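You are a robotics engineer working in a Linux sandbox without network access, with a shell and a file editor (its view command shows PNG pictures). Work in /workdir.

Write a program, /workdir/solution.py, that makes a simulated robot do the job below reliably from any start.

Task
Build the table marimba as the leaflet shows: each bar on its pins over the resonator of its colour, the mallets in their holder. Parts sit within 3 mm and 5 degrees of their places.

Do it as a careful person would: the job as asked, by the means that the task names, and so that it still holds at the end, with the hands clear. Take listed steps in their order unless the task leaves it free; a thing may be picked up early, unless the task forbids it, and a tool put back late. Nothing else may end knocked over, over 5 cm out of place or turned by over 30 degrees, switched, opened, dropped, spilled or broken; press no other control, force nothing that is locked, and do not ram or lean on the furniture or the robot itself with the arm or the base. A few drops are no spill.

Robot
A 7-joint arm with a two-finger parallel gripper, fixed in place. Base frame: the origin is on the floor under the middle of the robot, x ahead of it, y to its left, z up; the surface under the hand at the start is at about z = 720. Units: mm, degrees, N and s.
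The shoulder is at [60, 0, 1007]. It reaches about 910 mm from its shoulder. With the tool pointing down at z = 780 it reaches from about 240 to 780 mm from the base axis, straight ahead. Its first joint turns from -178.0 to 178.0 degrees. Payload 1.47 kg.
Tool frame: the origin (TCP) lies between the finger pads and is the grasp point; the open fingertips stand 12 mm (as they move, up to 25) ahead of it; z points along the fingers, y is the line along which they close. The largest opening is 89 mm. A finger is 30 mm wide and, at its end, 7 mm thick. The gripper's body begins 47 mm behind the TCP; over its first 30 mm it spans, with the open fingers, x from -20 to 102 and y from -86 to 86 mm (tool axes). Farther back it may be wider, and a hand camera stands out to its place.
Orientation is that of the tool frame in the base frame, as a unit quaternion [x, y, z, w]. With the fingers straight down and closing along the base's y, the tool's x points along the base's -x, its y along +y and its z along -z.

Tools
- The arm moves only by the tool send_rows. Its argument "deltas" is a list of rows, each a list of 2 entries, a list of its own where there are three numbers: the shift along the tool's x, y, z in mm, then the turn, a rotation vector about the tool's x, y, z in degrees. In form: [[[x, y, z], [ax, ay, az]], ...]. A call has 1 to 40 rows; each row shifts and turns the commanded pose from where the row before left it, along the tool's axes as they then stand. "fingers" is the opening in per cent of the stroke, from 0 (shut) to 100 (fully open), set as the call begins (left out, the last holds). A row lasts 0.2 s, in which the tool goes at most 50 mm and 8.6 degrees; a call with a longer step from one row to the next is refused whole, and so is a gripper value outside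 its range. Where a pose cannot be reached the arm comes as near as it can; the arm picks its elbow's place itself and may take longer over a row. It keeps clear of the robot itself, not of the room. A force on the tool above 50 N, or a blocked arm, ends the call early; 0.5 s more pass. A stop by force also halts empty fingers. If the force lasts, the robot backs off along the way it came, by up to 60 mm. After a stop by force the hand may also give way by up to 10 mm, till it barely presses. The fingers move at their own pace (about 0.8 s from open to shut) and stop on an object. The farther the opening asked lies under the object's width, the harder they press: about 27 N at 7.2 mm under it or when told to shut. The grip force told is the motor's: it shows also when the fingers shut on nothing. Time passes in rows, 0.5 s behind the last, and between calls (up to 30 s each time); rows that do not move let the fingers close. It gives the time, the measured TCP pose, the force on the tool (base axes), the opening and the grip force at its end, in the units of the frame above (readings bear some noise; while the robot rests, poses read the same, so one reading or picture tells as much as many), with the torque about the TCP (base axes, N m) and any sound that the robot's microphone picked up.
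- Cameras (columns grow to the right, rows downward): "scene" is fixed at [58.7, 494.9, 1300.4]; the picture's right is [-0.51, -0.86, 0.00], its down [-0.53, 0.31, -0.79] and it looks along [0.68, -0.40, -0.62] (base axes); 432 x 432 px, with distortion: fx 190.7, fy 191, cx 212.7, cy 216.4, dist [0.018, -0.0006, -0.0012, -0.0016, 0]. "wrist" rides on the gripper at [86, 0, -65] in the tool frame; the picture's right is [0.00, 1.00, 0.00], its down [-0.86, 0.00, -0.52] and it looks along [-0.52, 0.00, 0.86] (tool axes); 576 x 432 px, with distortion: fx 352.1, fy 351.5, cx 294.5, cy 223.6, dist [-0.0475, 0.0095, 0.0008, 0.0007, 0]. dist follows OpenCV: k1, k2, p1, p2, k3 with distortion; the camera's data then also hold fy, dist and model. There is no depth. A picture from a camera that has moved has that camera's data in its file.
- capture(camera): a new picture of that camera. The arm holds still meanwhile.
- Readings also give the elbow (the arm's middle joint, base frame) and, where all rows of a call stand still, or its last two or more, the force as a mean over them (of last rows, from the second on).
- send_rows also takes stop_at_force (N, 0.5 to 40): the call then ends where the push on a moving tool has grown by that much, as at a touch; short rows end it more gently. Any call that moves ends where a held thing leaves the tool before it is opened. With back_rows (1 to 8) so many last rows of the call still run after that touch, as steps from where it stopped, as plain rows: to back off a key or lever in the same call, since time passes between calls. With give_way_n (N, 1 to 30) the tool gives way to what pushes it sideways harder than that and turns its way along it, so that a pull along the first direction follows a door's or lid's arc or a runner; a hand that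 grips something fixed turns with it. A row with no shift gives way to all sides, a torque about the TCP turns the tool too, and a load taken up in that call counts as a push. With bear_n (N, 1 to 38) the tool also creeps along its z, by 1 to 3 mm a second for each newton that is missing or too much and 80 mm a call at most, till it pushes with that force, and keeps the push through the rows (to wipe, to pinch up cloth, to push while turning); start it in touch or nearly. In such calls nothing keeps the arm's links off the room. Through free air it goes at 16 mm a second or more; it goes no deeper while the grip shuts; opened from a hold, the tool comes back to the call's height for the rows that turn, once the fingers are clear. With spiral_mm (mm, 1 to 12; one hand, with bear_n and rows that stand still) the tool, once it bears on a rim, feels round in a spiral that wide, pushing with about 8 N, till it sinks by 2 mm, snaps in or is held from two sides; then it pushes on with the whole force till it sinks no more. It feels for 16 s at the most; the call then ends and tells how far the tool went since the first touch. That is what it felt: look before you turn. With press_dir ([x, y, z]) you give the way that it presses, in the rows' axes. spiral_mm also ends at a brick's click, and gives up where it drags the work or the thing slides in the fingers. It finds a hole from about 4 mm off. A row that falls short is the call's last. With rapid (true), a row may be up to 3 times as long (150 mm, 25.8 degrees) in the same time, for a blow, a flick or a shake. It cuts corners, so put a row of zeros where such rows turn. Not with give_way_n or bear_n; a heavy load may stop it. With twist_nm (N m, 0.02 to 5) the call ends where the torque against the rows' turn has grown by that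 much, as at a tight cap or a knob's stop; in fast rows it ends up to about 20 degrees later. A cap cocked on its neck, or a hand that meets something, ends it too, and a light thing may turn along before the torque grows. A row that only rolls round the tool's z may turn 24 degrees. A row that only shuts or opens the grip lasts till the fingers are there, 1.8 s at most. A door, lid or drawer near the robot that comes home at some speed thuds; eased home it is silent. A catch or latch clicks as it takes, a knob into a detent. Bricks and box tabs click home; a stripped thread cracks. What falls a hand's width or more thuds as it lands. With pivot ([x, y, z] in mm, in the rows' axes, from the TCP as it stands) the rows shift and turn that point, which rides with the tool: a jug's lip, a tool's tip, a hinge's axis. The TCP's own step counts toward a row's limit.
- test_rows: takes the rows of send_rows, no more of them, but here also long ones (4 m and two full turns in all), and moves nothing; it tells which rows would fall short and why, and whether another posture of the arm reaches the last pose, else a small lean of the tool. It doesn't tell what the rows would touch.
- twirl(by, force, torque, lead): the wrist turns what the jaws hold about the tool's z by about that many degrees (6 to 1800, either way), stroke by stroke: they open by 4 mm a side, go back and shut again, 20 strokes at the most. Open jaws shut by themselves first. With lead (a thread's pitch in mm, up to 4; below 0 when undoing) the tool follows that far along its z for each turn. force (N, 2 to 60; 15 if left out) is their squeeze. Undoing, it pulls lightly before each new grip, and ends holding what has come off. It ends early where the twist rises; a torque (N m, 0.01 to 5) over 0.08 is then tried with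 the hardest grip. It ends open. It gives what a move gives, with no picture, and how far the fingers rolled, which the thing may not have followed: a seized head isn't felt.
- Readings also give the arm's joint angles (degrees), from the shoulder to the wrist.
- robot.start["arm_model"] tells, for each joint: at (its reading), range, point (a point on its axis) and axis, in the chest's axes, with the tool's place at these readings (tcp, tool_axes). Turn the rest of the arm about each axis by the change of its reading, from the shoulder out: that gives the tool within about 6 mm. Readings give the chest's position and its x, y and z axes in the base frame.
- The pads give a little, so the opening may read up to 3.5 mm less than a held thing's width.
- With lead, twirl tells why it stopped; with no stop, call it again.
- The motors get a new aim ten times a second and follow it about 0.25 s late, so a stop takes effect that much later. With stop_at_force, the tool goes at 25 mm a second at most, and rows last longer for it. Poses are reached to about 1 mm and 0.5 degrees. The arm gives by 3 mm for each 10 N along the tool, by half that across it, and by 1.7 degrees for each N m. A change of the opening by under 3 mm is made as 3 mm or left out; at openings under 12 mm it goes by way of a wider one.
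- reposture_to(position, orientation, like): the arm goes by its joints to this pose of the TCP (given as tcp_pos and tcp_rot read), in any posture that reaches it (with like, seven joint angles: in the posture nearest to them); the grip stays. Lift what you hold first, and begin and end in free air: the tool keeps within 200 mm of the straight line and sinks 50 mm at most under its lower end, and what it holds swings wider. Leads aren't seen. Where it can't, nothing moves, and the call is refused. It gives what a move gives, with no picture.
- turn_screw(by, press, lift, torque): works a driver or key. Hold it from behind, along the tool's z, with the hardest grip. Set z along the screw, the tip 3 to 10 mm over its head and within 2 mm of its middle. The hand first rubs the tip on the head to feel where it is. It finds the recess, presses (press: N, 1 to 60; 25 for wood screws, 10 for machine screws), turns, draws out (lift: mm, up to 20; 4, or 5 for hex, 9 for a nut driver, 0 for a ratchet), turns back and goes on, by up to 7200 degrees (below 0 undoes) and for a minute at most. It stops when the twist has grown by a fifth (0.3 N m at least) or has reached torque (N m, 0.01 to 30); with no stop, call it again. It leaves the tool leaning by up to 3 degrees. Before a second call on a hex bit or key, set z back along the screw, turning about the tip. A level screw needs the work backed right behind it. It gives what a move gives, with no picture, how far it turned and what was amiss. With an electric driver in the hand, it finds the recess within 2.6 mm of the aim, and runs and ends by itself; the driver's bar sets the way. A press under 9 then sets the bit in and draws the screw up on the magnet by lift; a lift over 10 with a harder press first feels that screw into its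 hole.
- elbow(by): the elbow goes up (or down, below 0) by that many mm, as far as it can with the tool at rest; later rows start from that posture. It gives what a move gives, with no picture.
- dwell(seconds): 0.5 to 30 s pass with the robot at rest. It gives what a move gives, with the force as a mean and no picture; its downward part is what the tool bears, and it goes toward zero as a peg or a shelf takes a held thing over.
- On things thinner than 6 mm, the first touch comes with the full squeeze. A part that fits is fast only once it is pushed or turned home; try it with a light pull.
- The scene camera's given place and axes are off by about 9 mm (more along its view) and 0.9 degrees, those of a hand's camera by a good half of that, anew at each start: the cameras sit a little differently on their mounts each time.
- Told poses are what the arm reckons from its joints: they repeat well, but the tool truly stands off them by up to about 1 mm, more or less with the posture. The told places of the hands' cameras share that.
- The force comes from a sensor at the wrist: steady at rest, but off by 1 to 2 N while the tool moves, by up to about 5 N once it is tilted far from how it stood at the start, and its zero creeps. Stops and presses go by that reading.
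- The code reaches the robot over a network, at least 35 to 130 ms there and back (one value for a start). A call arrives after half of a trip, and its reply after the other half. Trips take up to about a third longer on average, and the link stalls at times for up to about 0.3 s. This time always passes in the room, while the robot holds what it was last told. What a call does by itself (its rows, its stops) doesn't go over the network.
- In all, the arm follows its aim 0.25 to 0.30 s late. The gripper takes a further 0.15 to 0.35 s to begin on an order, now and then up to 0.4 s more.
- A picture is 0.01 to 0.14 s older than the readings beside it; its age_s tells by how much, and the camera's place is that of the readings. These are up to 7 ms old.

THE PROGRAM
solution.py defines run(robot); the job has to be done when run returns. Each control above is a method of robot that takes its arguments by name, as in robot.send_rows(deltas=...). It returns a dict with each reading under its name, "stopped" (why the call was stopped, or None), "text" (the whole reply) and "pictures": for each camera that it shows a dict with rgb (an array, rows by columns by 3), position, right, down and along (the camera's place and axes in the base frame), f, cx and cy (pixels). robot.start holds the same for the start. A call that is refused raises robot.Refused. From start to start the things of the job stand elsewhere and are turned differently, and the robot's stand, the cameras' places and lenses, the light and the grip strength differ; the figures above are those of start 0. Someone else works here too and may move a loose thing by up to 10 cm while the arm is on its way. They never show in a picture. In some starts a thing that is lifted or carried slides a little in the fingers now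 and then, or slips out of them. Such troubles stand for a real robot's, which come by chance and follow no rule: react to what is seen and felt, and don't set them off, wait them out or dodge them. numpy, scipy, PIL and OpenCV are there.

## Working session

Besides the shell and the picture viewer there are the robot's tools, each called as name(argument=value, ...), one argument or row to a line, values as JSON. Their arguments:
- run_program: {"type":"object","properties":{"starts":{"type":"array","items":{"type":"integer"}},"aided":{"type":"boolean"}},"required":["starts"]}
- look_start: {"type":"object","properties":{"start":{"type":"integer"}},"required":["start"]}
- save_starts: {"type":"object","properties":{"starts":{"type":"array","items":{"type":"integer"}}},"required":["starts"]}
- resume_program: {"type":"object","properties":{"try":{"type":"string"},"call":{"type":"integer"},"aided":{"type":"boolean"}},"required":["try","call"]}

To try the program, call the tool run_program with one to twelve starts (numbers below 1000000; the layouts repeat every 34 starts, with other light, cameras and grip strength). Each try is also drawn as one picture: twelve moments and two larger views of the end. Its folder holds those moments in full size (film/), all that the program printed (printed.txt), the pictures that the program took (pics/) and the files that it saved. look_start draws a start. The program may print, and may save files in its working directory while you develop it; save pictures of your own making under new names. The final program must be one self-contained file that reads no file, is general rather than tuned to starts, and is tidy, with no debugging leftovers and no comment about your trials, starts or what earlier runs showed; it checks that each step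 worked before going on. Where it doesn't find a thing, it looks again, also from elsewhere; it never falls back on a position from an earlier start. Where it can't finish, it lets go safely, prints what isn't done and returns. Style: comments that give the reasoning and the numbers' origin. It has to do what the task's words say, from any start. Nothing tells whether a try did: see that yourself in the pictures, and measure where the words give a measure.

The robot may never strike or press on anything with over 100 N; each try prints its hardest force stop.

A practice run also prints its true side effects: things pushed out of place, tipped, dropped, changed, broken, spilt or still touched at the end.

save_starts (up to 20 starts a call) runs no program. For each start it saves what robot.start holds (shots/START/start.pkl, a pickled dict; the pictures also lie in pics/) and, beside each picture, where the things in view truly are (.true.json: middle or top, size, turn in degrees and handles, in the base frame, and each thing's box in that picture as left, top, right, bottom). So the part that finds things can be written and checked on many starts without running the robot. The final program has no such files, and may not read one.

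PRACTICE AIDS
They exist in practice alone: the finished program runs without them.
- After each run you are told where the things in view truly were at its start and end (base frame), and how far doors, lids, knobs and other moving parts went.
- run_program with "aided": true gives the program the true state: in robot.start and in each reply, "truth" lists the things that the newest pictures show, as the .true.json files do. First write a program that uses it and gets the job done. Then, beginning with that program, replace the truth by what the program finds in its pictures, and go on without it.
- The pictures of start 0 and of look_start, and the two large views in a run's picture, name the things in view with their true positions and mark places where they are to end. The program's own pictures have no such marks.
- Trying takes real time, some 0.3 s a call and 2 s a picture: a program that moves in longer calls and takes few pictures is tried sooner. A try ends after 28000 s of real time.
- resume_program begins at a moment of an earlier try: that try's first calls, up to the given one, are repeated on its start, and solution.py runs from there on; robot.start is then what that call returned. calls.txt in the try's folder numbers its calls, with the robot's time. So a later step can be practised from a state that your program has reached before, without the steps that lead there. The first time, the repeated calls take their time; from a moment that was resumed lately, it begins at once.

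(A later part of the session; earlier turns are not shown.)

```bash
cd /workdir && wc -l src/*.py && cat src/a_geometry.py src/b_shapes.py
```

```text
   156 src/a_geometry.py
   254 src/b_shapes.py
   333 src/c_seeing.py
   229 src/d_finding.py
   197 src/e_arm.py
   225 src/f_grips.py
   690 src/g_job.py
  2084 total
"""Builds the table marimba: resonators, front panel, pin rails, bars, mallets, in the leaflet's order.

Every part is a known solid. Colour says roughly where it is; fitting its edges to the wrist camera's
pictures says where it is to a few tenths of a millimetre, on the table, in the fingers and in its place.
Grips are chosen by trying the hand's shape against everything seen. Parts are lowered by feel.
Units are mm, degrees and N. A pose is a 4 x 4 matrix in the base frame unless said otherwise.
"""
import collections
import itertools

import cv2
import numpy as np
from scipy.spatial.transform import Rotation

# ---------------------------------------------------------------------------------------------- geometry

X, Y, Z = np.eye(3)


def rot(vector):
    """The rotation matrix of a rotation vector in degrees."""
    return cv2.Rodrigues(np.radians(np.asarray(vector, float)))[0]


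def rot_vector(matrix):
    return Rotation.from_matrix(matrix).as_rotvec(degrees=True)


def pose(place=(0, 0, 0), axes=np.eye(3)):
    matrix = np.eye(4)
    matrix[:3, :3], matrix[:3, 3] = axes, place
    return matrix


def turn(vector):
    return pose(axes=rot(vector))


def inverse(matrix):
    return pose(-matrix[:3, :3].T @ matrix[:3, 3], matrix[:3, :3].T)


def apply(matrix, points):
    """Carries points (n, 3) by one pose, or by each of a stack of poses."""
    return np.asarray(points, float) @ np.swapaxes(matrix[..., :3, :3], -1, -2) + (
        matrix[..., None, :3, 3] if matrix.ndim > 2 else matrix[:3, 3])


def nudge(matrix, shift, vector=(0, 0, 0)):
    """The pose shifted, and turned about its own origin, along the base's axes."""
    return pose(matrix[:3, 3] + shift, rot(vector) @ matrix[:3, :3])


def difference(start, end):
    """The shift and the turn, along the base's axes, that nudge start into end."""
    return end[:3, 3] - start[:3, 3], rot_vector(end[:3, :3] @ start[:3, :3].T)


def apart(one, other):
    return tuple(np.linalg.norm(part) for part in difference(one, other))


def unit(vectors):
    return vectors / (np.linalg.norm(vectors, axis=-1, keepdims=True) + 1e-12)


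def angle(one, other):
    return np.degrees(np.arccos(np.clip(unit(one) @ unit(other), -1, 1)))


class Boxes:
    """A set of oriented boxes: what hides things from the camera and what the hand may hit."""

    def __init__(self, middle, axes, half):
        self.middle, self.axes, self.half = middle, axes, half

    @staticmethod
    def of(spans):
        """From rows of (x0, x1, y0, y1, z0, z1)."""
        spans = np.array(spans, float).reshape(-1, 3, 2)
        return Boxes(spans.mean(2), np.tile(np.eye(3), (len(spans), 1, 1)), np.ptp(spans, axis=2) / 2)

    @staticmethod
    def join(sets):
        sets = [Boxes.of([])] + list(sets)
        return Boxes(*(np.concatenate([getattr(s, field) for s in sets]) for field in ("middle", "axes", "half")))

    def at(self, matrix):
        return Boxes(apply(matrix, self.middle), matrix[:3, :3] @ self.axes, self.half)

    def pick(self, which):
        return Boxes(self.middle[which], self.axes[which], self.half[which])

    def grown(self, by):
        return Boxes(self.middle, self.axes, self.half + by)

    def lowest(self, poses):
        """The height of the lowest point, with the set carried to a pose or to each of many."""
        reach = (abs(poses[..., None, 2:3, :3] @ self.axes)[..., 0, :] * self.half).sum(-1)
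        return (apply(poses, self.middle)[..., 2] - reach).min(-1)

    def tops_near(self, point, within):
        """The heights of the boxes that reach within so many mm of a point, seen from above."""
        span = np.einsum("mij,mj->mi", abs(self.axes), self.half)
        return (self.middle + span)[(abs(self.middle - point) < span + within)[:, :2].all(1), 2]

    def hide(self, eye, points):
        """Which points lie behind a box. Boxes are shrunk a little so that none hides its own surface."""
        if not len(points):
            return np.zeros(0, bool)
        rays = points - eye
        way = unit(rays.mean(0))
        to_box = self.middle - eye
        spread = np.arccos(np.clip(unit(rays) @ way, -1, 1)).max()
        size = np.arcsin(np.minimum(np.linalg.norm(self.half, axis=1) / np.linalg.norm(to_box, axis=1), 1))
        near = self.pick((np.arccos(np.clip(unit(to_box) @ way, -1, 1)) < spread + size) | (size > 1.5))
        origin = np.einsum("mi,mij->mj", eye - near.middle, near.axes)[:, None]
        along = rays @ near.axes + 1e-9
        half = near.half[:, None] - 0.3
        one, other = (-half - origin) / along, (half - origin) / along
        enter, leave = np.minimum(one, other).max(2), np.maximum(one, other).min(2)
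        return ((enter < leave) & (enter < 1) & (leave > 0)).any(0)

    def gaps(self, others, poses, far=25.0):
        """For this set carried to each of the poses, the least gap to the others (below 0: overlap).

        The gap is the widest one along the 15 separating axes of two boxes, so it never overstates.
        """
        poses = np.asarray(poses).reshape(-1, 4, 4)
        least = np.full(len(poses), float(far))
        middle = apply(poses, self.middle)
        radius = np.linalg.norm(self.half, axis=1)
        if not len(poses) or not len(others.middle):
            return least
        span = np.einsum("mij,mj->mi", abs(others.axes), others.half) + radius.max() + far
        others = others.pick(((others.middle + span > middle.min((0, 1))) &
                              (others.middle - span < middle.max((0, 1)))).all(1))
        local = np.einsum("nkmi,mij->nkmj", middle[:, :, None] - others.middle, others.axes)
        outside = np.linalg.norm(np.maximum(abs(local) - others.half, 0), axis=3)
        n, k, m = np.nonzero(outside < radius[:, None] + far)
        t, a, b = local[n, k, m], others.half[m], self.half[k]
        r = np.swapaxes(others.axes[m], 1, 2) @ poses[n, :3, :3] @ self.axes[k]
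        size = abs(r)
        gap = np.maximum((abs(t) - a - np.einsum("nij,nj->ni", size, b)).max(1),
                         (abs(np.einsum("ni,nij->nj", t, r)) - b - np.einsum("ni,nij->nj", a, size)).max(1))
        for i, j in itertools.product(range(3), repeat=2):
            i1, i2, j1, j2 = (i + 1) % 3, (i + 2) % 3, (j + 1) % 3, (j + 2) % 3
            length = np.hypot(r[:, i1, j], r[:, i2, j])
            cross = (abs(t[:, i2] * r[:, i1, j] - t[:, i1] * r[:, i2, j])
                     - a[:, i1] * size[:, i2, j] - a[:, i2] * size[:, i1, j]
                     - b[:, j1] * size[:, i, j2] - b[:, j2] * size[:, i, j1])
            gap = np.where(length > 0.01, np.maximum(gap, cross / np.maximum(length, 0.01)), gap)
        np.minimum.at(least, n, gap)
        return least


# ------------------------------------------------------------------------------------------------ shapes
# The kit's sizes are measured, by edge fits to pictures from many sides; they hold to about 0.2 mm.

COLOURS = ["red", "orange", "yellow", "green", "teal", "blue", "purple"]    # the leaflet's order, left to right
PAINTS = COLOURS + ["rosewood", "mahogany", "pale", "felt", "black", "grey", "paper"]


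class Shape:
    """A solid as the camera sees it (edges, painted spots) and as the hand meets it (boxes)."""

    def __init__(self, step):
        self.step = step        # spacing of the sample points on edges
        self.edges = []         # rows: point, tangent, the two faces' normals, 1 if it shows only as an outline
        self.spots = []         # rows: point, normal, index of the paint
        self.boxes = []
        self.droop = 0.0        # the slope of its z axis when it lies on its side, propped up by its thick end

    def line(self, start, end, one=Z, other=Z, outline=False):
        start, end = np.array(start, float), np.array(end, float)
        count = max(1, round(np.linalg.norm(end - start) / self.step))
        for share in (np.arange(count) + 1) / (count + 1):
            self.edges.append(np.r_[start + share * (end - start), unit(end - start), one, other, outline])

    def loop(self, corners, normal=Z):
        for start, end in zip(corners, np.roll(corners, -1, 0)):
            self.line(start, end, normal, normal)

    def loft(self, rings, ends=(True, True), smooth=False):
        """The edges of a solid through rings of corners, given from the top down and anticlockwise."""
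        rings = np.array(rings, float)
        ahead = np.roll(rings, -1, 1)
        sides = unit(np.cross(rings[1:] + ahead[1:] - rings[:-1] - ahead[:-1], (ahead - rings)[:-1]))
        faces = [np.tile(Z, (rings.shape[1], 1)), *sides, np.tile(-Z, (rings.shape[1], 1))]
        for level, corner in np.ndindex(rings.shape[:2]):
            last = level == len(rings) - 1
            if (level or ends[0]) and (not last or ends[1]):
                self.line(rings[level, corner], ahead[level, corner],
                          faces[level][corner], faces[level + 1][corner], smooth)
            if not last:
                self.line(rings[level, corner], rings[level + 1, corner],
                          sides[level, corner], sides[level, corner - 1], smooth)

    def block(self, x0, x1, y0, y1, z0, z1, foot=True):
        self.boxes.append((x0, x1, y0, y1, z0, z1))
        self.loft([oblong(x0, x1, y0, y1, z1), oblong(x0, x1, y0, y1, z0)], (True, foot))

    def paint(self, name, xs, ys, zs, normal=Z):
        for point in itertools.product(xs, ys, zs):
            self.spots.append(np.r_[point, normal, PAINTS.index(name)])

    def paint_round(self, name, half, across, zs):
        """Spots on the four sides of a square tube."""
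        for side in (1, -1):
            self.paint(name, [side * half], across, zs, side * X)
            self.paint(name, across, [side * half], zs, side * Y)

    def done(self):
        self.edges, self.spots = np.array(self.edges), np.array(self.spots).reshape(-1, 7)
        self.boxes = Boxes.of(self.boxes)
        self.corners = np.array(list(itertools.product(*zip(self.edges[:, :3].min(0), self.edges[:, :3].max(0)))))
        return self


def oblong(x0, x1, y0, y1, z):
    return np.array([(x0, y0, z), (x1, y0, z), (x1, y1, z), (x0, y1, z)], float)


def square(half, z, y=0):
    return oblong(-half, half, y - half, y + half, z)


def circle(radius, z, x=0, y=0, corners=12):
    way = np.arange(corners) * 2 * np.pi / corners
    return np.c_[x + radius * np.cos(way), y + radius * np.sin(way), np.full(corners, z)]


# The frame's origin is on the table, under its middle hole; x points away from the player and y to the left.
TABLE_Z = 720.0         # as the task says; the fit refines it
TRAY_TOP, RACK_TOP, WALL_TOP, DOWEL_TOP, SLOT_FLOOR, HOLDER_TOP = 9.0, 124.0, 130.0, 141.0, 76.0, 87.0
PITCH = 45.0            # of holes, pins and bars
SLOT_X = -66.0
RAIL_X, RAIL_SLOPE = 40.0, 0.06     # the rails lie at x = +-(40 + 0.06 y)
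RAIL_HOLE = 172.3
HOLDER_X, HOLDER_Y, HOLDER_DEPTH = 24.0, -197.0, 30.0


def frame_shape():
    shape = Shape(7)
    for side in (1, -1):
        inner, outer = side * 165.2, side * 178.8
        shape.boxes.append((-77.7, 77.7, *sorted((inner, outer)), 47, WALL_TOP))
        shape.loft([oblong(-77.7, 77.7, *sorted((inner, outer)), z) for z in (WALL_TOP, 47)], (True, False))
        slot = [(SLOT_X + dx, y, WALL_TOP) for dx, y in ((-3.8, inner), (-3.8, side * 170), (3.8, side * 170),
                                                         (3.8, inner))]
        for start, end in zip(slot, slot[1:]):
            shape.line(start, end)
        for x in (1, -1):
            shape.boxes.append((*sorted((x * 50, x * 78)), *sorted((inner, outer)), TRAY_TOP, 47))
            dowel = x * (RAIL_X + RAIL_SLOPE * side * 172)
            shape.boxes.append((dowel - 3.5, dowel + 3.5, side * 172 - 3.5, side * 172 + 3.5, WALL_TOP, DOWEL_TOP))
            shape.line((x * 24.95, 0, RACK_TOP), (x * 24.95, inner, RACK_TOP), Z, x * X)
        shape.loop(circle(4.5, HOLDER_TOP, side * HOLDER_X, HOLDER_Y))
        shape.paint("mahogany", (-55, -15, 15, 70), [side * 172], [WALL_TOP])
        shape.paint("grey", (-30, 0), (side * 40, side * 90), [TRAY_TOP])
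    for hole in range(-3, 4):
        shape.loop(square(13.6, RACK_TOP, hole * PITCH))
        shape.paint("mahogany", (-19, 19), [hole * PITCH], [RACK_TOP])
    shape.paint("mahogany", [0], np.arange(-2.5, 3) * PITCH, [RACK_TOP])
    shape.boxes += [(-25, 25, -165, 165, RACK_TOP - 7, RACK_TOP), (55, 63, -165, 165, 81, 100)]
    shape.block(-39.8, 39.8, -208, -178.8, 52, HOLDER_TOP)
    return shape.done()


def tray_boxes():
    """The table and the kit's tray, which holds the frame in corner blocks, about the frame's origin."""
    spans = [(-330, 480, -700, 700, -60, 0), (-230, 110, -450, 440, -10, TRAY_TOP),
             (-7, 37, 218, 427, 0, 39), (-7, 37, -392, -238, 0, 39), (-70, 30, -443, -417, 0, 39)]     # stands
    for x in (-88, -173):
        spans += [(x - 4, x + 4, 217, 425, 0, 16), (x - 4, x + 4, -394, -238, 0, 16)]    # ribs under the bars
    for x, y in itertools.product((1, -1), repeat=2):
        spans.append((*sorted((x * 64, x * 86)), *sorted((y * 164, y * 187)), 0, 19))    # corner blocks
        spans.append((*sorted((-124 + x * 3.5, -124 + x * 10)), y * 125 - 16, y * 125 + 6, 0, 24))  # panel's clips
    return Boxes.of(spans)


COLLAR, TAPER = 13.5, 16.0


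def resonator_shape(colour):
    """A square tube with a blunt point; the origin is in the middle of the collar's top, whose edges are bevelled."""
    length = 105 - 8 * COLOURS.index(colour)
    shape = Shape(4.5)
    shape.loft([square(15.7, 0), square(15.7, -COLLAR)])
    shape.loft([square(13, -COLLAR), square(13, TAPER - length), square(4, -length)], (False, True))
    shape.loop(square(10.25, 0))
    shape.boxes = [(-16, 16, -16, 16, -COLLAR, 0), (-13, 13, -13, 13, TAPER - length, -COLLAR),
                   (-8, 8, -8, 8, 7 - length, TAPER - length), (-4, 4, -4, 4, -length, 7 - length)]
    shape.paint(colour, (-13, 13), (-13, 0, 13), [0])
    shape.paint(colour, [0], (-13, 13), [0])
    shape.paint_round(colour, 16, (-11, 0, 11), [-COLLAR / 2])
    shape.paint_round("pale", 13, (-6, 6), np.linspace(-23, 20 - length, 3))
    shape.length, shape.ends = length, np.outer((-COLLAR, TAPER - length), Z)
    shape.droop = 3 / (length - COLLAR - TAPER)
    return shape.done()


def bar_shape(colour):
    """Lies along x; the origin is its middle."""
    rank = COLOURS.index(colour)
    half, hole = 85.6 - 4.82 * rank, RAIL_X + RAIL_SLOPE * PITCH * (3 - rank)
    shape = Shape(6)
    shape.block(-half, half, -13.9, 13.9, -6, 6)
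    for end, side in itertools.product((1, -1), repeat=2):
        shape.loop(circle(3.55, side * 6, end * hole, corners=10), side * Z)
        shape.line((end * 12.5, -14, side * 6), (end * 12.5, 14, side * 6), side * Z, side * Z)
        shape.paint(colour, [end * 7], (-8, 0, 8), [side * 6], side * Z)
        shape.paint(colour, [end * 7], [side * 14], [0], side * Y)
        shape.paint("rosewood", (end * 21, end * (half - 7)), (-8, 8), [side * 6], side * Z)
        shape.paint("rosewood", (end * 21, end * (half - 7)), [side * 14], [0], side * Y)
    shape.length, shape.ends = 2 * half, np.outer((hole, -hole), X)
    return shape.done()


PIN = 19.0      # how far a pin stands out of its rail


def rail_shape():
    """Lies along x; the origin is the middle of the wood."""
    shape = Shape(8)
    shape.block(-184, 184, -7, 7, -7, 7)
    shape.loop(oblong(-151, 151, -4, 4, 7.6))       # a strip of felt
    for end in (1, -1):
        shape.loop(circle(4.2, 7, end * RAIL_HOLE))
        shape.paint("pale", (end * 160, end * 180), [0], [7])
        shape.paint("pale", np.arange(-160, 161, 40), [end * 7], [0], end * Y)
    for x in np.arange(-3, 4) * PITCH * RAIL_HOLE / 172:
        shape.loft([circle(2.05, z, x, corners=10) for z in (6 + PIN, 7.6)], smooth=True)
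        shape.boxes.append((x - 1.4, x + 1.4, -1.4, 1.4, 7, 6 + PIN))
    shape.paint("felt", np.r_[np.arange(-3, 3) * PITCH + 15, np.arange(-3, 3) * PITCH + 30], [0], [7])
    shape.length, shape.ends = 368, np.outer((RAIL_HOLE, -RAIL_HOLE), X)
    return shape.done()


def panel_shape():
    """Stands along x on its long edge; the origin is its middle. Both faces bear the same inlay."""
    shape = Shape(8)
    shape.block(-168.9, 168.9, -3.05, 3.05, -24, 24)
    for side in (1, -1):
        shape.paint("pale", np.linspace(-160, 160, 12), [0], [side * 24], side * Z)
    shape.length, shape.ends = 338, np.outer((167, -167), X)
    return shape.done()


def mallet_shape():
    """A pointed 7 mm stick under a barrel-shaped head; the origin is the head's middle."""
    shape = Shape(9)
    shape.loft([circle(radius, z, corners=16) for radius, z in
                ((5.2, 11.5), (9.5, 10), (11.9, 6.2), (11.9, -6.5), (9.5, -10))], smooth=True)
    shape.loft([circle(radius, z, corners=16) for radius, z in ((3.5, -12), (3.5, -144.5), (1.5, -147))],
               (False, True), smooth=True)
    shape.boxes = [(-8, 8, -8, 8, -10, 10), (-11, 11, -4.5, 4.5, -6.5, 6.5), (-4.5, 4.5, -11, 11, -6.5, 6.5),
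                   (-2.4, 2.4, -2.4, 2.4, -147, -12)]
    shape.paint("black", (-5, 5), (-5, 5), [12])
    shape.paint_round("black", 11.5, [0], (-4, 4))
    shape.paint_round("pale", 3.5, [0], np.linspace(-30, -110, 4))
    shape.length, shape.ends, shape.droop = 159, np.zeros((1, 3)), 8.4 / 138
    return shape.done()


def leaflet_shape():
    """An A3 sheet on a stand; the origin is the middle of its lower edge and z runs up the sheet."""
    shape = Shape(12)
    shape.loop(np.array([(0, -210, 0), (0, 210, 0), (0, 210, 297), (0, -210, 297)]), -X)
    shape.paint("paper", [0], np.linspace(-200, 200, 15), (4, 75), -X)
    shape.paint("paper", [0], (-206, 206), np.linspace(20, 200, 6), -X)
    shape.boxes = [(0, 60, -212, 212, -5, 300)]
    return shape.done()


LEAFLET_LEAN = 28.5


FRAME, LEAFLET, TRAY, NOTHING = frame_shape(), leaflet_shape(), tray_boxes(), Boxes.of([])
BESIDE_TRAY = Boxes.of([(-330, 400, 465, 700, 0, 100), (-330, 400, -700, -460, 0, 100)])    # other things may lie here
OPEN_GROUND = Boxes.of([(-215, 200, -480, 490, -100, 100)])      # clear of the table's edges and of such things


def fingertip(opening):
    """How far the fingertips stand ahead of the TCP: they ride on 55 mm links, from 12 mm when open to 25."""
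    return np.sqrt(55 ** 2 - (opening / 2 - 9.04) ** 2) - 29.64


def finger_boxes(opening):
    """Each finger is a 7 mm plate with a narrower backing, a knuckle and a link (tool frame)."""
    tip, spans = fingertip(opening), []
    for side in (1, -1):
        for half, inner, outer, front, back in ((16, 0, 7, 2.5, 38), (13, 0, 7, 0, 2.5), (9, 7, 12.5, 10.5, 42),
                                                (14, 0, 21, 38, 58), (8, 10, 33, 48, 62), (8, 10, 43, 60, 90)):
            spans.append((-half, half, *sorted((side * (opening / 2 + inner), side * (opening / 2 + outer))),
                          tip - back, tip - front))
    return Boxes.of(spans)


# The palm, the wrist, the box on the palm's back and the camera on its bracket, which slants by 31 degrees.
PALM = Boxes.join([Boxes.of([(-30, 30, -57, 57, -90, -47), (-39, 39, -55, 55, -170, -90),
                             (-50, 50, -58, 58, -310, -170), (-62, -30, -19, 19, -128, -84)]),
                   Boxes.of([(-16, 16, -17, 17, -42, -8), (-78, -16, -8, 8, -37, -22)]).at(
                       pose((86.25, 0, -64.65), rot(-31.12 * Y)))])


def hand_boxes(opening):
    return Boxes.join([finger_boxes(opening), PALM])
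```

```bash
cd /workdir && cat src/c_seeing.py
```

```text
# ------------------------------------------------------------------------------------------------ seeing

# The wrist camera's place on the tool, as in the task; its axes are right, down and along.
MOUNT = pose((86.25, 0, -64.65), rot(-31.12 * Y) @ rot(90 * Z))

# Per paint: hue in degrees, its tolerance, the range of saturation and the range of brightness.
TINTS = {"red": (1, 6, 0.4, 1, 0.28, 1), "orange": (32, 5, 0.45, 1, 0.5, 1), "yellow": (54, 6, 0.4, 1, 0.45, 1),
         "green": (110, 26, 0.25, 1, 0.2, 1), "teal": (176, 14, 0.3, 1, 0.25, 1), "blue": (232, 17, 0.25, 1, 0.18, 1),
         "purple": (288, 18, 0.22, 1, 0.18, 1), "rosewood": (11, 7, 0.25, 0.9, 0.07, 0.78),
         "mahogany": (25, 5, 0.35, 0.7, 0.4, 1), "pale": (44, 14, 0.12, 0.75, 0.3, 1),
         "felt": (2, 7, 0.45, 0.9, 0.35, 0.85), "black": (0, 360, 0, 1, 0, 0.3), "grey": (0, 360, 0, 0.18, 0.3, 1),
         "paper": (0, 360, 0, 0.15, 0.55, 1)}


def facing(points, normals, eye):
    """The cosine between each normal and the way to the eye, or to each of several eyes."""
    distance = np.sqrt((eye ** 2).sum(-1, keepdims=True) - 2 * eye @ points.T + (points ** 2).sum(1))
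    return (eye @ normals.T - (points * normals).sum(1)) / distance


def edges_showing(edges, eye):
    """Which edge samples face the eye. A face seen all but edge on blurs its two edges into one: they are left out."""
    one, other = facing(edges[:, :3], edges[:, 6:9], eye), facing(edges[:, :3], edges[:, 9:12], eye)
    sharp = (np.maximum(one, other) > 0.1) & (abs(np.minimum(one, other) - 0.03) > 0.025)
    return np.where(edges[:, 12] > 0, one * other < 0, sharp)


def spots_showing(spots, eye):
    return facing(spots[:, :3], spots[:, 3:6], eye) > 0.25


def told_pose(data):
    axes = np.c_[data["right"], data["down"], data["along"]]
    return pose(data["position"], Rotation.from_matrix(axes).as_matrix())


class Picture:
    """A picture of the wrist camera. mount is its told pose on the tool, mount_error its true pose in the told one."""

    def __init__(self, data, opening, mount, mount_error):
        self.rgb = np.asarray(data["rgb"], np.float32)
        self.focal = np.array([data["f"], data.get("fy", data["f"])])
        self.centre = np.array([data["cx"], data["cy"]])
        self.dist = np.array(data.get("dist", np.zeros(5)), float)
        self.size = np.array(self.rgb.shape[1::-1])
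        self.told = told_pose(data)
        self.tool = self.told @ inverse(mount)
        self.camera = self.told @ mount_error
        self.fingers = finger_boxes(opening).grown(0.8).at(self.tool)
        self._paints = self._slopes = None

    @property
    def eye(self):
        return self.camera[:3, 3]

    def project(self, points):
        """Pixels of points, and which of them lie in the picture."""
        x, y, depth = (self.camera[:3, :3].T @ (points - self.eye).reshape(-1, 3).T).astype(np.float32)
        x, y = x / np.maximum(depth, 1), y / np.maximum(depth, 1)
        k1, k2, p1, p2, k3, fx, fy, cx, cy = np.r_[self.dist, self.focal, self.centre].tolist()
        r2 = np.minimum(x * x + y * y, 2)
        gain = 1 + r2 * (k1 + r2 * (k2 + r2 * k3)) + 2 * p1 * y + 2 * p2 * x
        column, row = (x * gain + p2 * r2) * fx + cx, (y * gain + p1 * r2) * fy + cy
        inside = (depth > 20) & (column > 3) & (row > 3) & (column < self.size[0] - 4) & (row < self.size[1] - 4)
        return np.c_[column, row].reshape(*points.shape[:-1], 2), inside.reshape(points.shape[:-1])

    def rays(self, pixels):
        matrix = np.array([[self.focal[0], 0, self.centre[0]], [0, self.focal[1], self.centre[1]], [0, 0, 1]])
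        flat = cv2.undistortPoints(np.asarray(pixels, float).reshape(-1, 1, 2), matrix, self.dist)[:, 0]
        return unit(np.c_[flat, np.ones(len(flat))] @ self.camera[:3, :3].T)

    def sees(self, points, boxes):
        return self.project(points)[1] & ~Boxes.join([boxes, self.fingers]).hide(self.eye, points)

    def clear_down_to(self, height, boxes):
        """The pixels through which the camera sees down to a height, worked out on an 8 pixel grid."""
        columns, rows = np.meshgrid(*(np.arange(4, size, 8) for size in self.size))
        rays = self.rays(np.c_[columns.ravel(), rows.ravel()])
        ends = self.eye + rays * np.clip((height - self.eye[2]) / np.minimum(rays[:, 2:], -0.1), 1, None)
        clear = ~Boxes.join([boxes, self.fingers]).hide(self.eye, ends).reshape(columns.shape)
        return cv2.resize(clear.astype(np.uint8), tuple(self.size), interpolation=cv2.INTER_NEAREST) > 0

    @property
    def paints(self):
        """Per paint, a map of how well each pixel agrees with it, from 0 to 1."""
        if self._paints is None:
            hue, saturation, value = cv2.split(cv2.cvtColor(cv2.GaussianBlur(self.rgb / 255, (0, 0), 0.8),
                                                            cv2.COLOR_RGB2HSV))
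            maps = []
            for name in PAINTS:
                middle, width, s0, s1, v0, v1 = TINTS[name]
                off = np.maximum(abs((hue - middle + 180) % 360 - 180) - width, 0) / 3
                if name == "orange":        # shade turns it towards red, and glare towards yellow
                    off[(saturation > 0.72) & (value > 0.45) & (hue > 19) & (hue < middle)] = 0
                    off[(value > 0.985) & (hue > middle) & (hue < 53)] = 0
                off += (np.maximum(np.where(value > 0.985, s0 / 2, s0) - saturation, 0) +
                        np.maximum(saturation - s1, 0)) / 0.1
                off += (np.maximum(v0 - value, 0) + np.maximum(value - v1, 0)) / 0.1
                maps.append(np.exp(-off * off).astype(np.float16))
            self._paints = np.array(maps)
        return self._paints

    @property
    def slopes(self):
        """Per direction (8 of them), a map of how much the colour steps that way within about 3 pixels."""
        if self._slopes is None:
            soft = cv2.GaussianBlur(self.rgb, (0, 0), 1.0)
            across, down = (cv2.Sobel(soft, cv2.CV_32F, *order, scale=1 / 8) for order in ((1, 0), (0, 1)))
            xx, xy, yy = ((one * other).sum(2) for one, other in ((across, across), (across, down), (down, down)))
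            strength = np.minimum(np.sqrt(xx + yy) / 16, 1)
            way = np.arctan2(2 * xy, xx - yy) / 2
            self._slopes = np.array([cv2.GaussianBlur(cv2.dilate(strength * np.cos(way - np.pi * k / 8) ** 8,
                                                                 np.ones((3, 3))), (0, 0), 1.5)
                                     for k in range(8)], np.float16)
        return self._slopes

    def edge_points(self, edges, at, boxes):
        """Of a shape's edge samples, those in sight: their index, pixel and normal in the picture."""
        points = apply(at, edges[:, :3])
        index = np.nonzero(edges_showing(edges, apply(inverse(at), self.eye)))[0]
        index = index[self.sees(points[index], boxes)]
        pixels = self.project(points[index])[0]
        tangents = unit(self.project(points[index] + edges[index, 3:6] @ at[:3, :3].T)[0] - pixels)
        return index, pixels, tangents[:, ::-1] * (1, -1)

    def find_edges(self, pixels, normals, reach):
        """Along each normal, the offset to the best colour step within reach pixels (nan if there is none)."""
        if not len(pixels):
            return np.zeros(0)
        steps = np.arange(-reach - 1, reach + 1.01, 0.5)
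        line = pixels[:, None] + steps[:, None] * normals[:, None]
        aside = normals[:, None, ::-1] * (1, -1)
        profile = sum(cv2.remap(self.rgb, (line + k * aside).astype(np.float32), None, cv2.INTER_CUBIC,
                                borderMode=cv2.BORDER_REPLICATE) for k in (-1, 0, 1)) / 3
        # Steps are taken relative to the brightness, so that edges in shade count as well.
        slope = np.linalg.norm(profile[:, 2:] - profile[:, :-2], axis=2)
        contrast = slope[:, 1:-1] / (0.35 + profile[:, 2:-2].max(2) / 255)
        peak = (slope[:, 1:-1] >= slope[:, 2:]) & (slope[:, 1:-1] >= slope[:, :-2]) & (contrast > 9)
        merit = peak * np.minimum(contrast, 40) * np.exp(-(steps[2:-2] / reach) ** 2)
        rows, best = np.arange(len(pixels)), merit.argmax(1)
        before, top, after = (slope[rows, best + k] for k in range(3))
        offset = steps[best + 2] + 0.25 * (before - after) / np.minimum(before - 2 * top + after, -1e-6)
        return np.where(merit.max(1) > 0, offset, np.nan)

    def measure(self, shape, at, boxes, reach):
        """Edge samples found in the picture: their places, how far off each is (pixels), and how that
        changes as the point moves (pixels per mm, base axes)."""
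        index, pixels, normals = self.edge_points(shape.edges, at, boxes)
        offset = self.find_edges(pixels, normals, reach)
        found = np.isfinite(offset)
        points = apply(at, shape.edges[index[found], :3])
        local = (points - self.eye) @ self.camera[:3, :3]
        scaled = normals[found] * self.focal / local[:, 2:]
        change = np.c_[scaled, -(scaled * local[:, :2]).sum(1) / local[:, 2]] @ self.camera[:3, :3].T
        return points, offset[found], change


def pose_rows(points, change, origin, axes=np.eye(3)):
    """How edge offsets change with a shift (mm) and a turn (degrees) about origin, both along axes."""
    return np.c_[change @ axes, np.radians(np.cross(points - origin, change)) @ axes]


def robust_step(rows, offsets, reach, stiffness, pull):
    """A Gauss-Newton step that heeds outliers little; a prior of that stiffness pulls it towards pull."""
    step = np.zeros(rows.shape[1])
    for scale in (0.7, 0.4, 0.25):
        weight = 1 / (1 + ((offsets - rows @ step) / (scale * reach)) ** 2)
        step = np.linalg.solve(rows.T @ (rows * weight[:, None]) + np.diag(stiffness),
                               rows.T @ (weight * offsets) + stiffness * pull)
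    return step


LOOSE = (8, 8, 8, 10, 10, 10)               # how far a pose may stray from its guess: mm along, degrees about
LEVEL = (8, 8, 2, 0.05, 0.05, 5)            # the same for a thing that stands on the table
FINE = (3, 2, 2)                            # search widths in pixels, one per round, from a good guess
WIDE = (7, 6, 4, 4, 3, 2, 2)


def fit(shape, guess, pictures, boxes, reaches=WIDE, play=LOOSE, axes=np.eye(3)):
    """Moves a shape till its edges lie on those of the pictures."""
    at = guess
    for reach in reaches:
        hiding = Boxes.join([boxes, shape.boxes.at(at)])
        points, offsets, change = (np.concatenate(part) for part in
                                   zip(*(picture.measure(shape, at, hiding, reach) for picture in pictures)))
        pull = (np.array(difference(at, guess)) @ axes).ravel()
        step = robust_step(pose_rows(points, change, at[:3, 3], axes), offsets, reach,
                           1 / np.square(play, dtype=float), pull)
        at = nudge(at, axes @ step[:3], axes @ step[3:])
    return at


class Match:
    """How well pictures bear out a shape at a pose: shares of its edges and paints that are found."""

    def __init__(self, shape, at, pictures, boxes, within=1.0):
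        hiding = Boxes.join([boxes, shape.boxes.at(at)])
        hits, edges, agreement, names = [], [], [], []
        points = apply(at, shape.spots[:, :3])
        for picture in pictures:
            index, pixels, normals = picture.edge_points(shape.edges, at, hiding)
            hits.append(np.nan_to_num(abs(picture.find_edges(pixels, normals, 2)), nan=9) < within)
            edges.append(shape.edges[index])
            showing = spots_showing(shape.spots, apply(inverse(at), picture.eye))
            index = np.nonzero(showing & picture.sees(points, hiding))[0]
            column, row = np.rint(picture.project(points[index])[0]).astype(int).T
            names.append(shape.spots[index, 6].astype(int))
            agreement.append(picture.paints[names[-1], row, column].astype(float))
        hits, edges, agreement, names = (np.concatenate(part) for part in (hits, edges, agreement, names))
        self.count = len(hits)
        self.edges = hits.sum() / (len(hits) + 4)
        # A part that is long in x fits nearly as well when slid along itself; only the edges across its ends tell.
        across_ends = (abs(edges[:, 0]) > shape.corners[-1, 0] - 18) & (abs(edges[:, 3]) < 0.9)
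        self.ends = hits[across_ends].sum() / (across_ends.sum() + 3)
        # The shape's first paint is the one that tells it from others; out of sight, it counts as doubtful.
        shares = [agreement[names == name].mean() for name in set(names) if (names == name).sum() > 2]
        self.paint = min(shares + [1.0 if (names == shape.spots[0, 6]).sum() > 2 else 0.2])
        self.score = self.edges + 0.4 * self.paint
        # A thing that is there shows over two thirds of its edges; by chance, up to about half are found.
        self.good = self.score > 0.92 and self.paint > 0.15
        # Shade and glare can spoil any colour. To confirm a part that is known to be there, its edges will do.
        self.confirms = self.good or (self.edges > 0.85 and self.count > 50)


class Search:
    """A quick and forgiving Match for many poses at once, all of them about the given height."""

    def __init__(self, shape, pictures, boxes, height):
        self.shape, self.pictures, self.boxes = shape, pictures, boxes
        samples = 200 if shape.edges[:, 12].all() else 80       # of a round thing's edges few show at a time
        self.edges = shape.edges[np.random.default_rng(0).permutation(len(shape.edges))[:samples]]
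        self.clear = [picture.clear_down_to(height + 35, boxes) for picture in pictures]

    def scores(self, poses):
        if len(poses) > 2000:
            return np.concatenate([self.scores(poses[k:k + 2000]) for k in range(0, len(poses), 2000)])
        edges, spots, sums = self.edges, self.shape.spots, np.zeros((4, len(poses)))
        for picture, clear in zip(self.pictures, self.clear):
            eyes = np.einsum("ni,nij->nj", picture.eye - poses[:, :3, 3], poses[:, :3, :3])

            def look(points, showing):
                pixels, inside = picture.project(apply(poses, points))
                column, row = np.moveaxis(np.rint(pixels * inside[..., None]).astype(int), -1, 0)
                return pixels, row, column, showing & inside & clear[row, column]

            pixels, row, column, seen = look(edges[:, :3], edges_showing(edges, eyes))
            tangent = picture.project(apply(poses, edges[:, :3] + edges[:, 3:6]))[0] - pixels
            way = np.rint(np.arctan2(tangent[..., 0], -tangent[..., 1]) * 8 / np.pi).astype(int) % 8
            sums[:2] += (picture.slopes[way, row, column] * seen).sum(1, dtype=float), seen.sum(1)
            _, row, column, seen = look(spots[:, :3], spots_showing(spots, eyes))
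            sums[2:] += (picture.paints[spots[:, 6].astype(int), row, column] * seen).sum(1, dtype=float), seen.sum(1)
        return sums[0] / (sums[1] + 8) + sums[2] / (sums[3] + 4)

    def best(self, poses, spread=(4, 4, 4, 6, 6, 6), keep=5):
        """The best few of the guesses that differ, each bettered by random trials (spread: mm, degrees)."""
        corners = apply(poses, self.shape.corners)
        scores, chosen = self.scores(poses), []
        while len(chosen) < keep and scores.max() > 0:
            chosen.append(scores.argmax())
            scores[np.linalg.norm(corners - corners[chosen[-1]], axis=2).max(1) < 15] = 0
        poses, random = poses[chosen or [0]], np.random.default_rng(0)
        for scale in (1, 1, 0.6, 0.35):
            steps = random.normal(size=(60, 6)) * spread * scale
            steps[0] = 0
            trials = np.repeat(poses[:, None], len(steps), 1)
            trials[..., :3, :3] = Rotation.from_rotvec(steps[:, 3:], degrees=True).as_matrix() @ trials[..., :3, :3]
            trials[..., :3, 3] += steps[:, :3]
            scores = self.scores(trials.reshape(-1, 4, 4)).reshape(len(poses), -1)
            poses = trials[np.arange(len(poses)), scores.argmax(1)]
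        return poses[np.argsort(-scores.max(1))], -np.sort(-scores.max(1))


def spread_over(places, turns):
    """Every one of the places with every one of the rotation matrices."""
    poses = np.tile(np.eye(4), (len(places), len(turns), 1, 1))
    poses[..., :3, :3], poses[..., :3, 3] = np.array(turns), np.array(places)[:, None]
    return poses.reshape(-1, 4, 4)


def lattice(*values):
    return np.array(list(itertools.product(*values)), float)


def find_frame(picture, near, reach, yaws):
    """The frame's pose as one picture has it, looked for within reach of a pose, and its Match."""
    steps = np.arange(-reach, reach + 1, 4.0)
    search = Search(FRAME, [picture], NOTHING, TABLE_Z + RACK_TOP)
    guesses = spread_over(near[:3, 3] + lattice(steps, steps, [0]), [rot(yaw * Z) @ near[:3, :3] for yaw in yaws])
    fits = [fit(FRAME, guess, [picture], NOTHING, play=(10, 10, 10, 0.7, 0.7, 2))
            for guess in search.best(guesses, (3, 3, 5, 0, 0, 1), keep=3)[0]]
    return max(((at, Match(FRAME, at, [picture], NOTHING)) for at in fits), key=lambda pair: pair[1].score)


def calibrate(at, pictures):
    """Fits the frame's pose and the camera's seat on its mount together, to pictures from several sides.

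    Each told camera pose may be off by itself too, by up to a millimetre. The mount is off by about 5 mm
    and half a degree, as the task says: too far for the edge search, so each picture is first lined up
    with the frame by itself. Gives the pose and the mount's error, or None.
    """
    used, own, mount_error = [], [], np.eye(4)
    for picture in pictures:
        picture.camera = picture.told
        seen_at, match = find_frame(picture, at, 24, [0])
        if match.edges > 0.75 and match.count > 80:
            error = inverse(picture.told) @ at @ inverse(seen_at) @ picture.told
            used.append(picture)
            own.append(np.r_[error[:3, 3], rot_vector(error[:3, :3])])
    if len(used) < 3:
        return None
    own = np.array(own)
    play = np.r_[20, 20, 5, 0.05, 0.05, 5, 8, 8, 8, 1, 1, 1, np.tile([0.4] * 3 + [0.07] * 3, len(used))]
    for reach in (4, 4, 3, 3, 2, 2):
        rows, offsets = [], []
        for k, picture in enumerate(used):
            picture.camera = picture.told @ pose(own[k, :3], rot(own[k, 3:])) @ mount_error
            points, offset, change = picture.measure(FRAME, at, FRAME.boxes.at(at), reach)
            row = np.zeros((len(points), len(play)))
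            row[:, :6] = pose_rows(points, change, at[:3, 3])
            row[:, 6:12] = row[:, 12 + 6 * k:18 + 6 * k] = -pose_rows(points, change, picture.eye,
                                                                      picture.camera[:3, :3])
            rows.append(row)
            offsets.append(offset)
        pull = -np.r_[0, 0, at[2, 3] - TABLE_Z, rot_vector(at[:3, :3])[:2], 0,
                      mount_error[:3, 3], rot_vector(mount_error[:3, :3]), own.ravel()]
        step = robust_step(np.vstack(rows), np.concatenate(offsets), reach, 1 / play ** 2, pull)
        at = nudge(at, step[:3], step[3:6])
        mount_error = mount_error @ pose(step[6:9], rot(step[9:12]))
        own += step[12:].reshape(-1, 6)
    for picture in pictures:
        if picture not in used:
            picture.camera = picture.told @ mount_error
    return (at, mount_error) if Match(FRAME, at, used, NOTHING).edges > 0.8 else None
```

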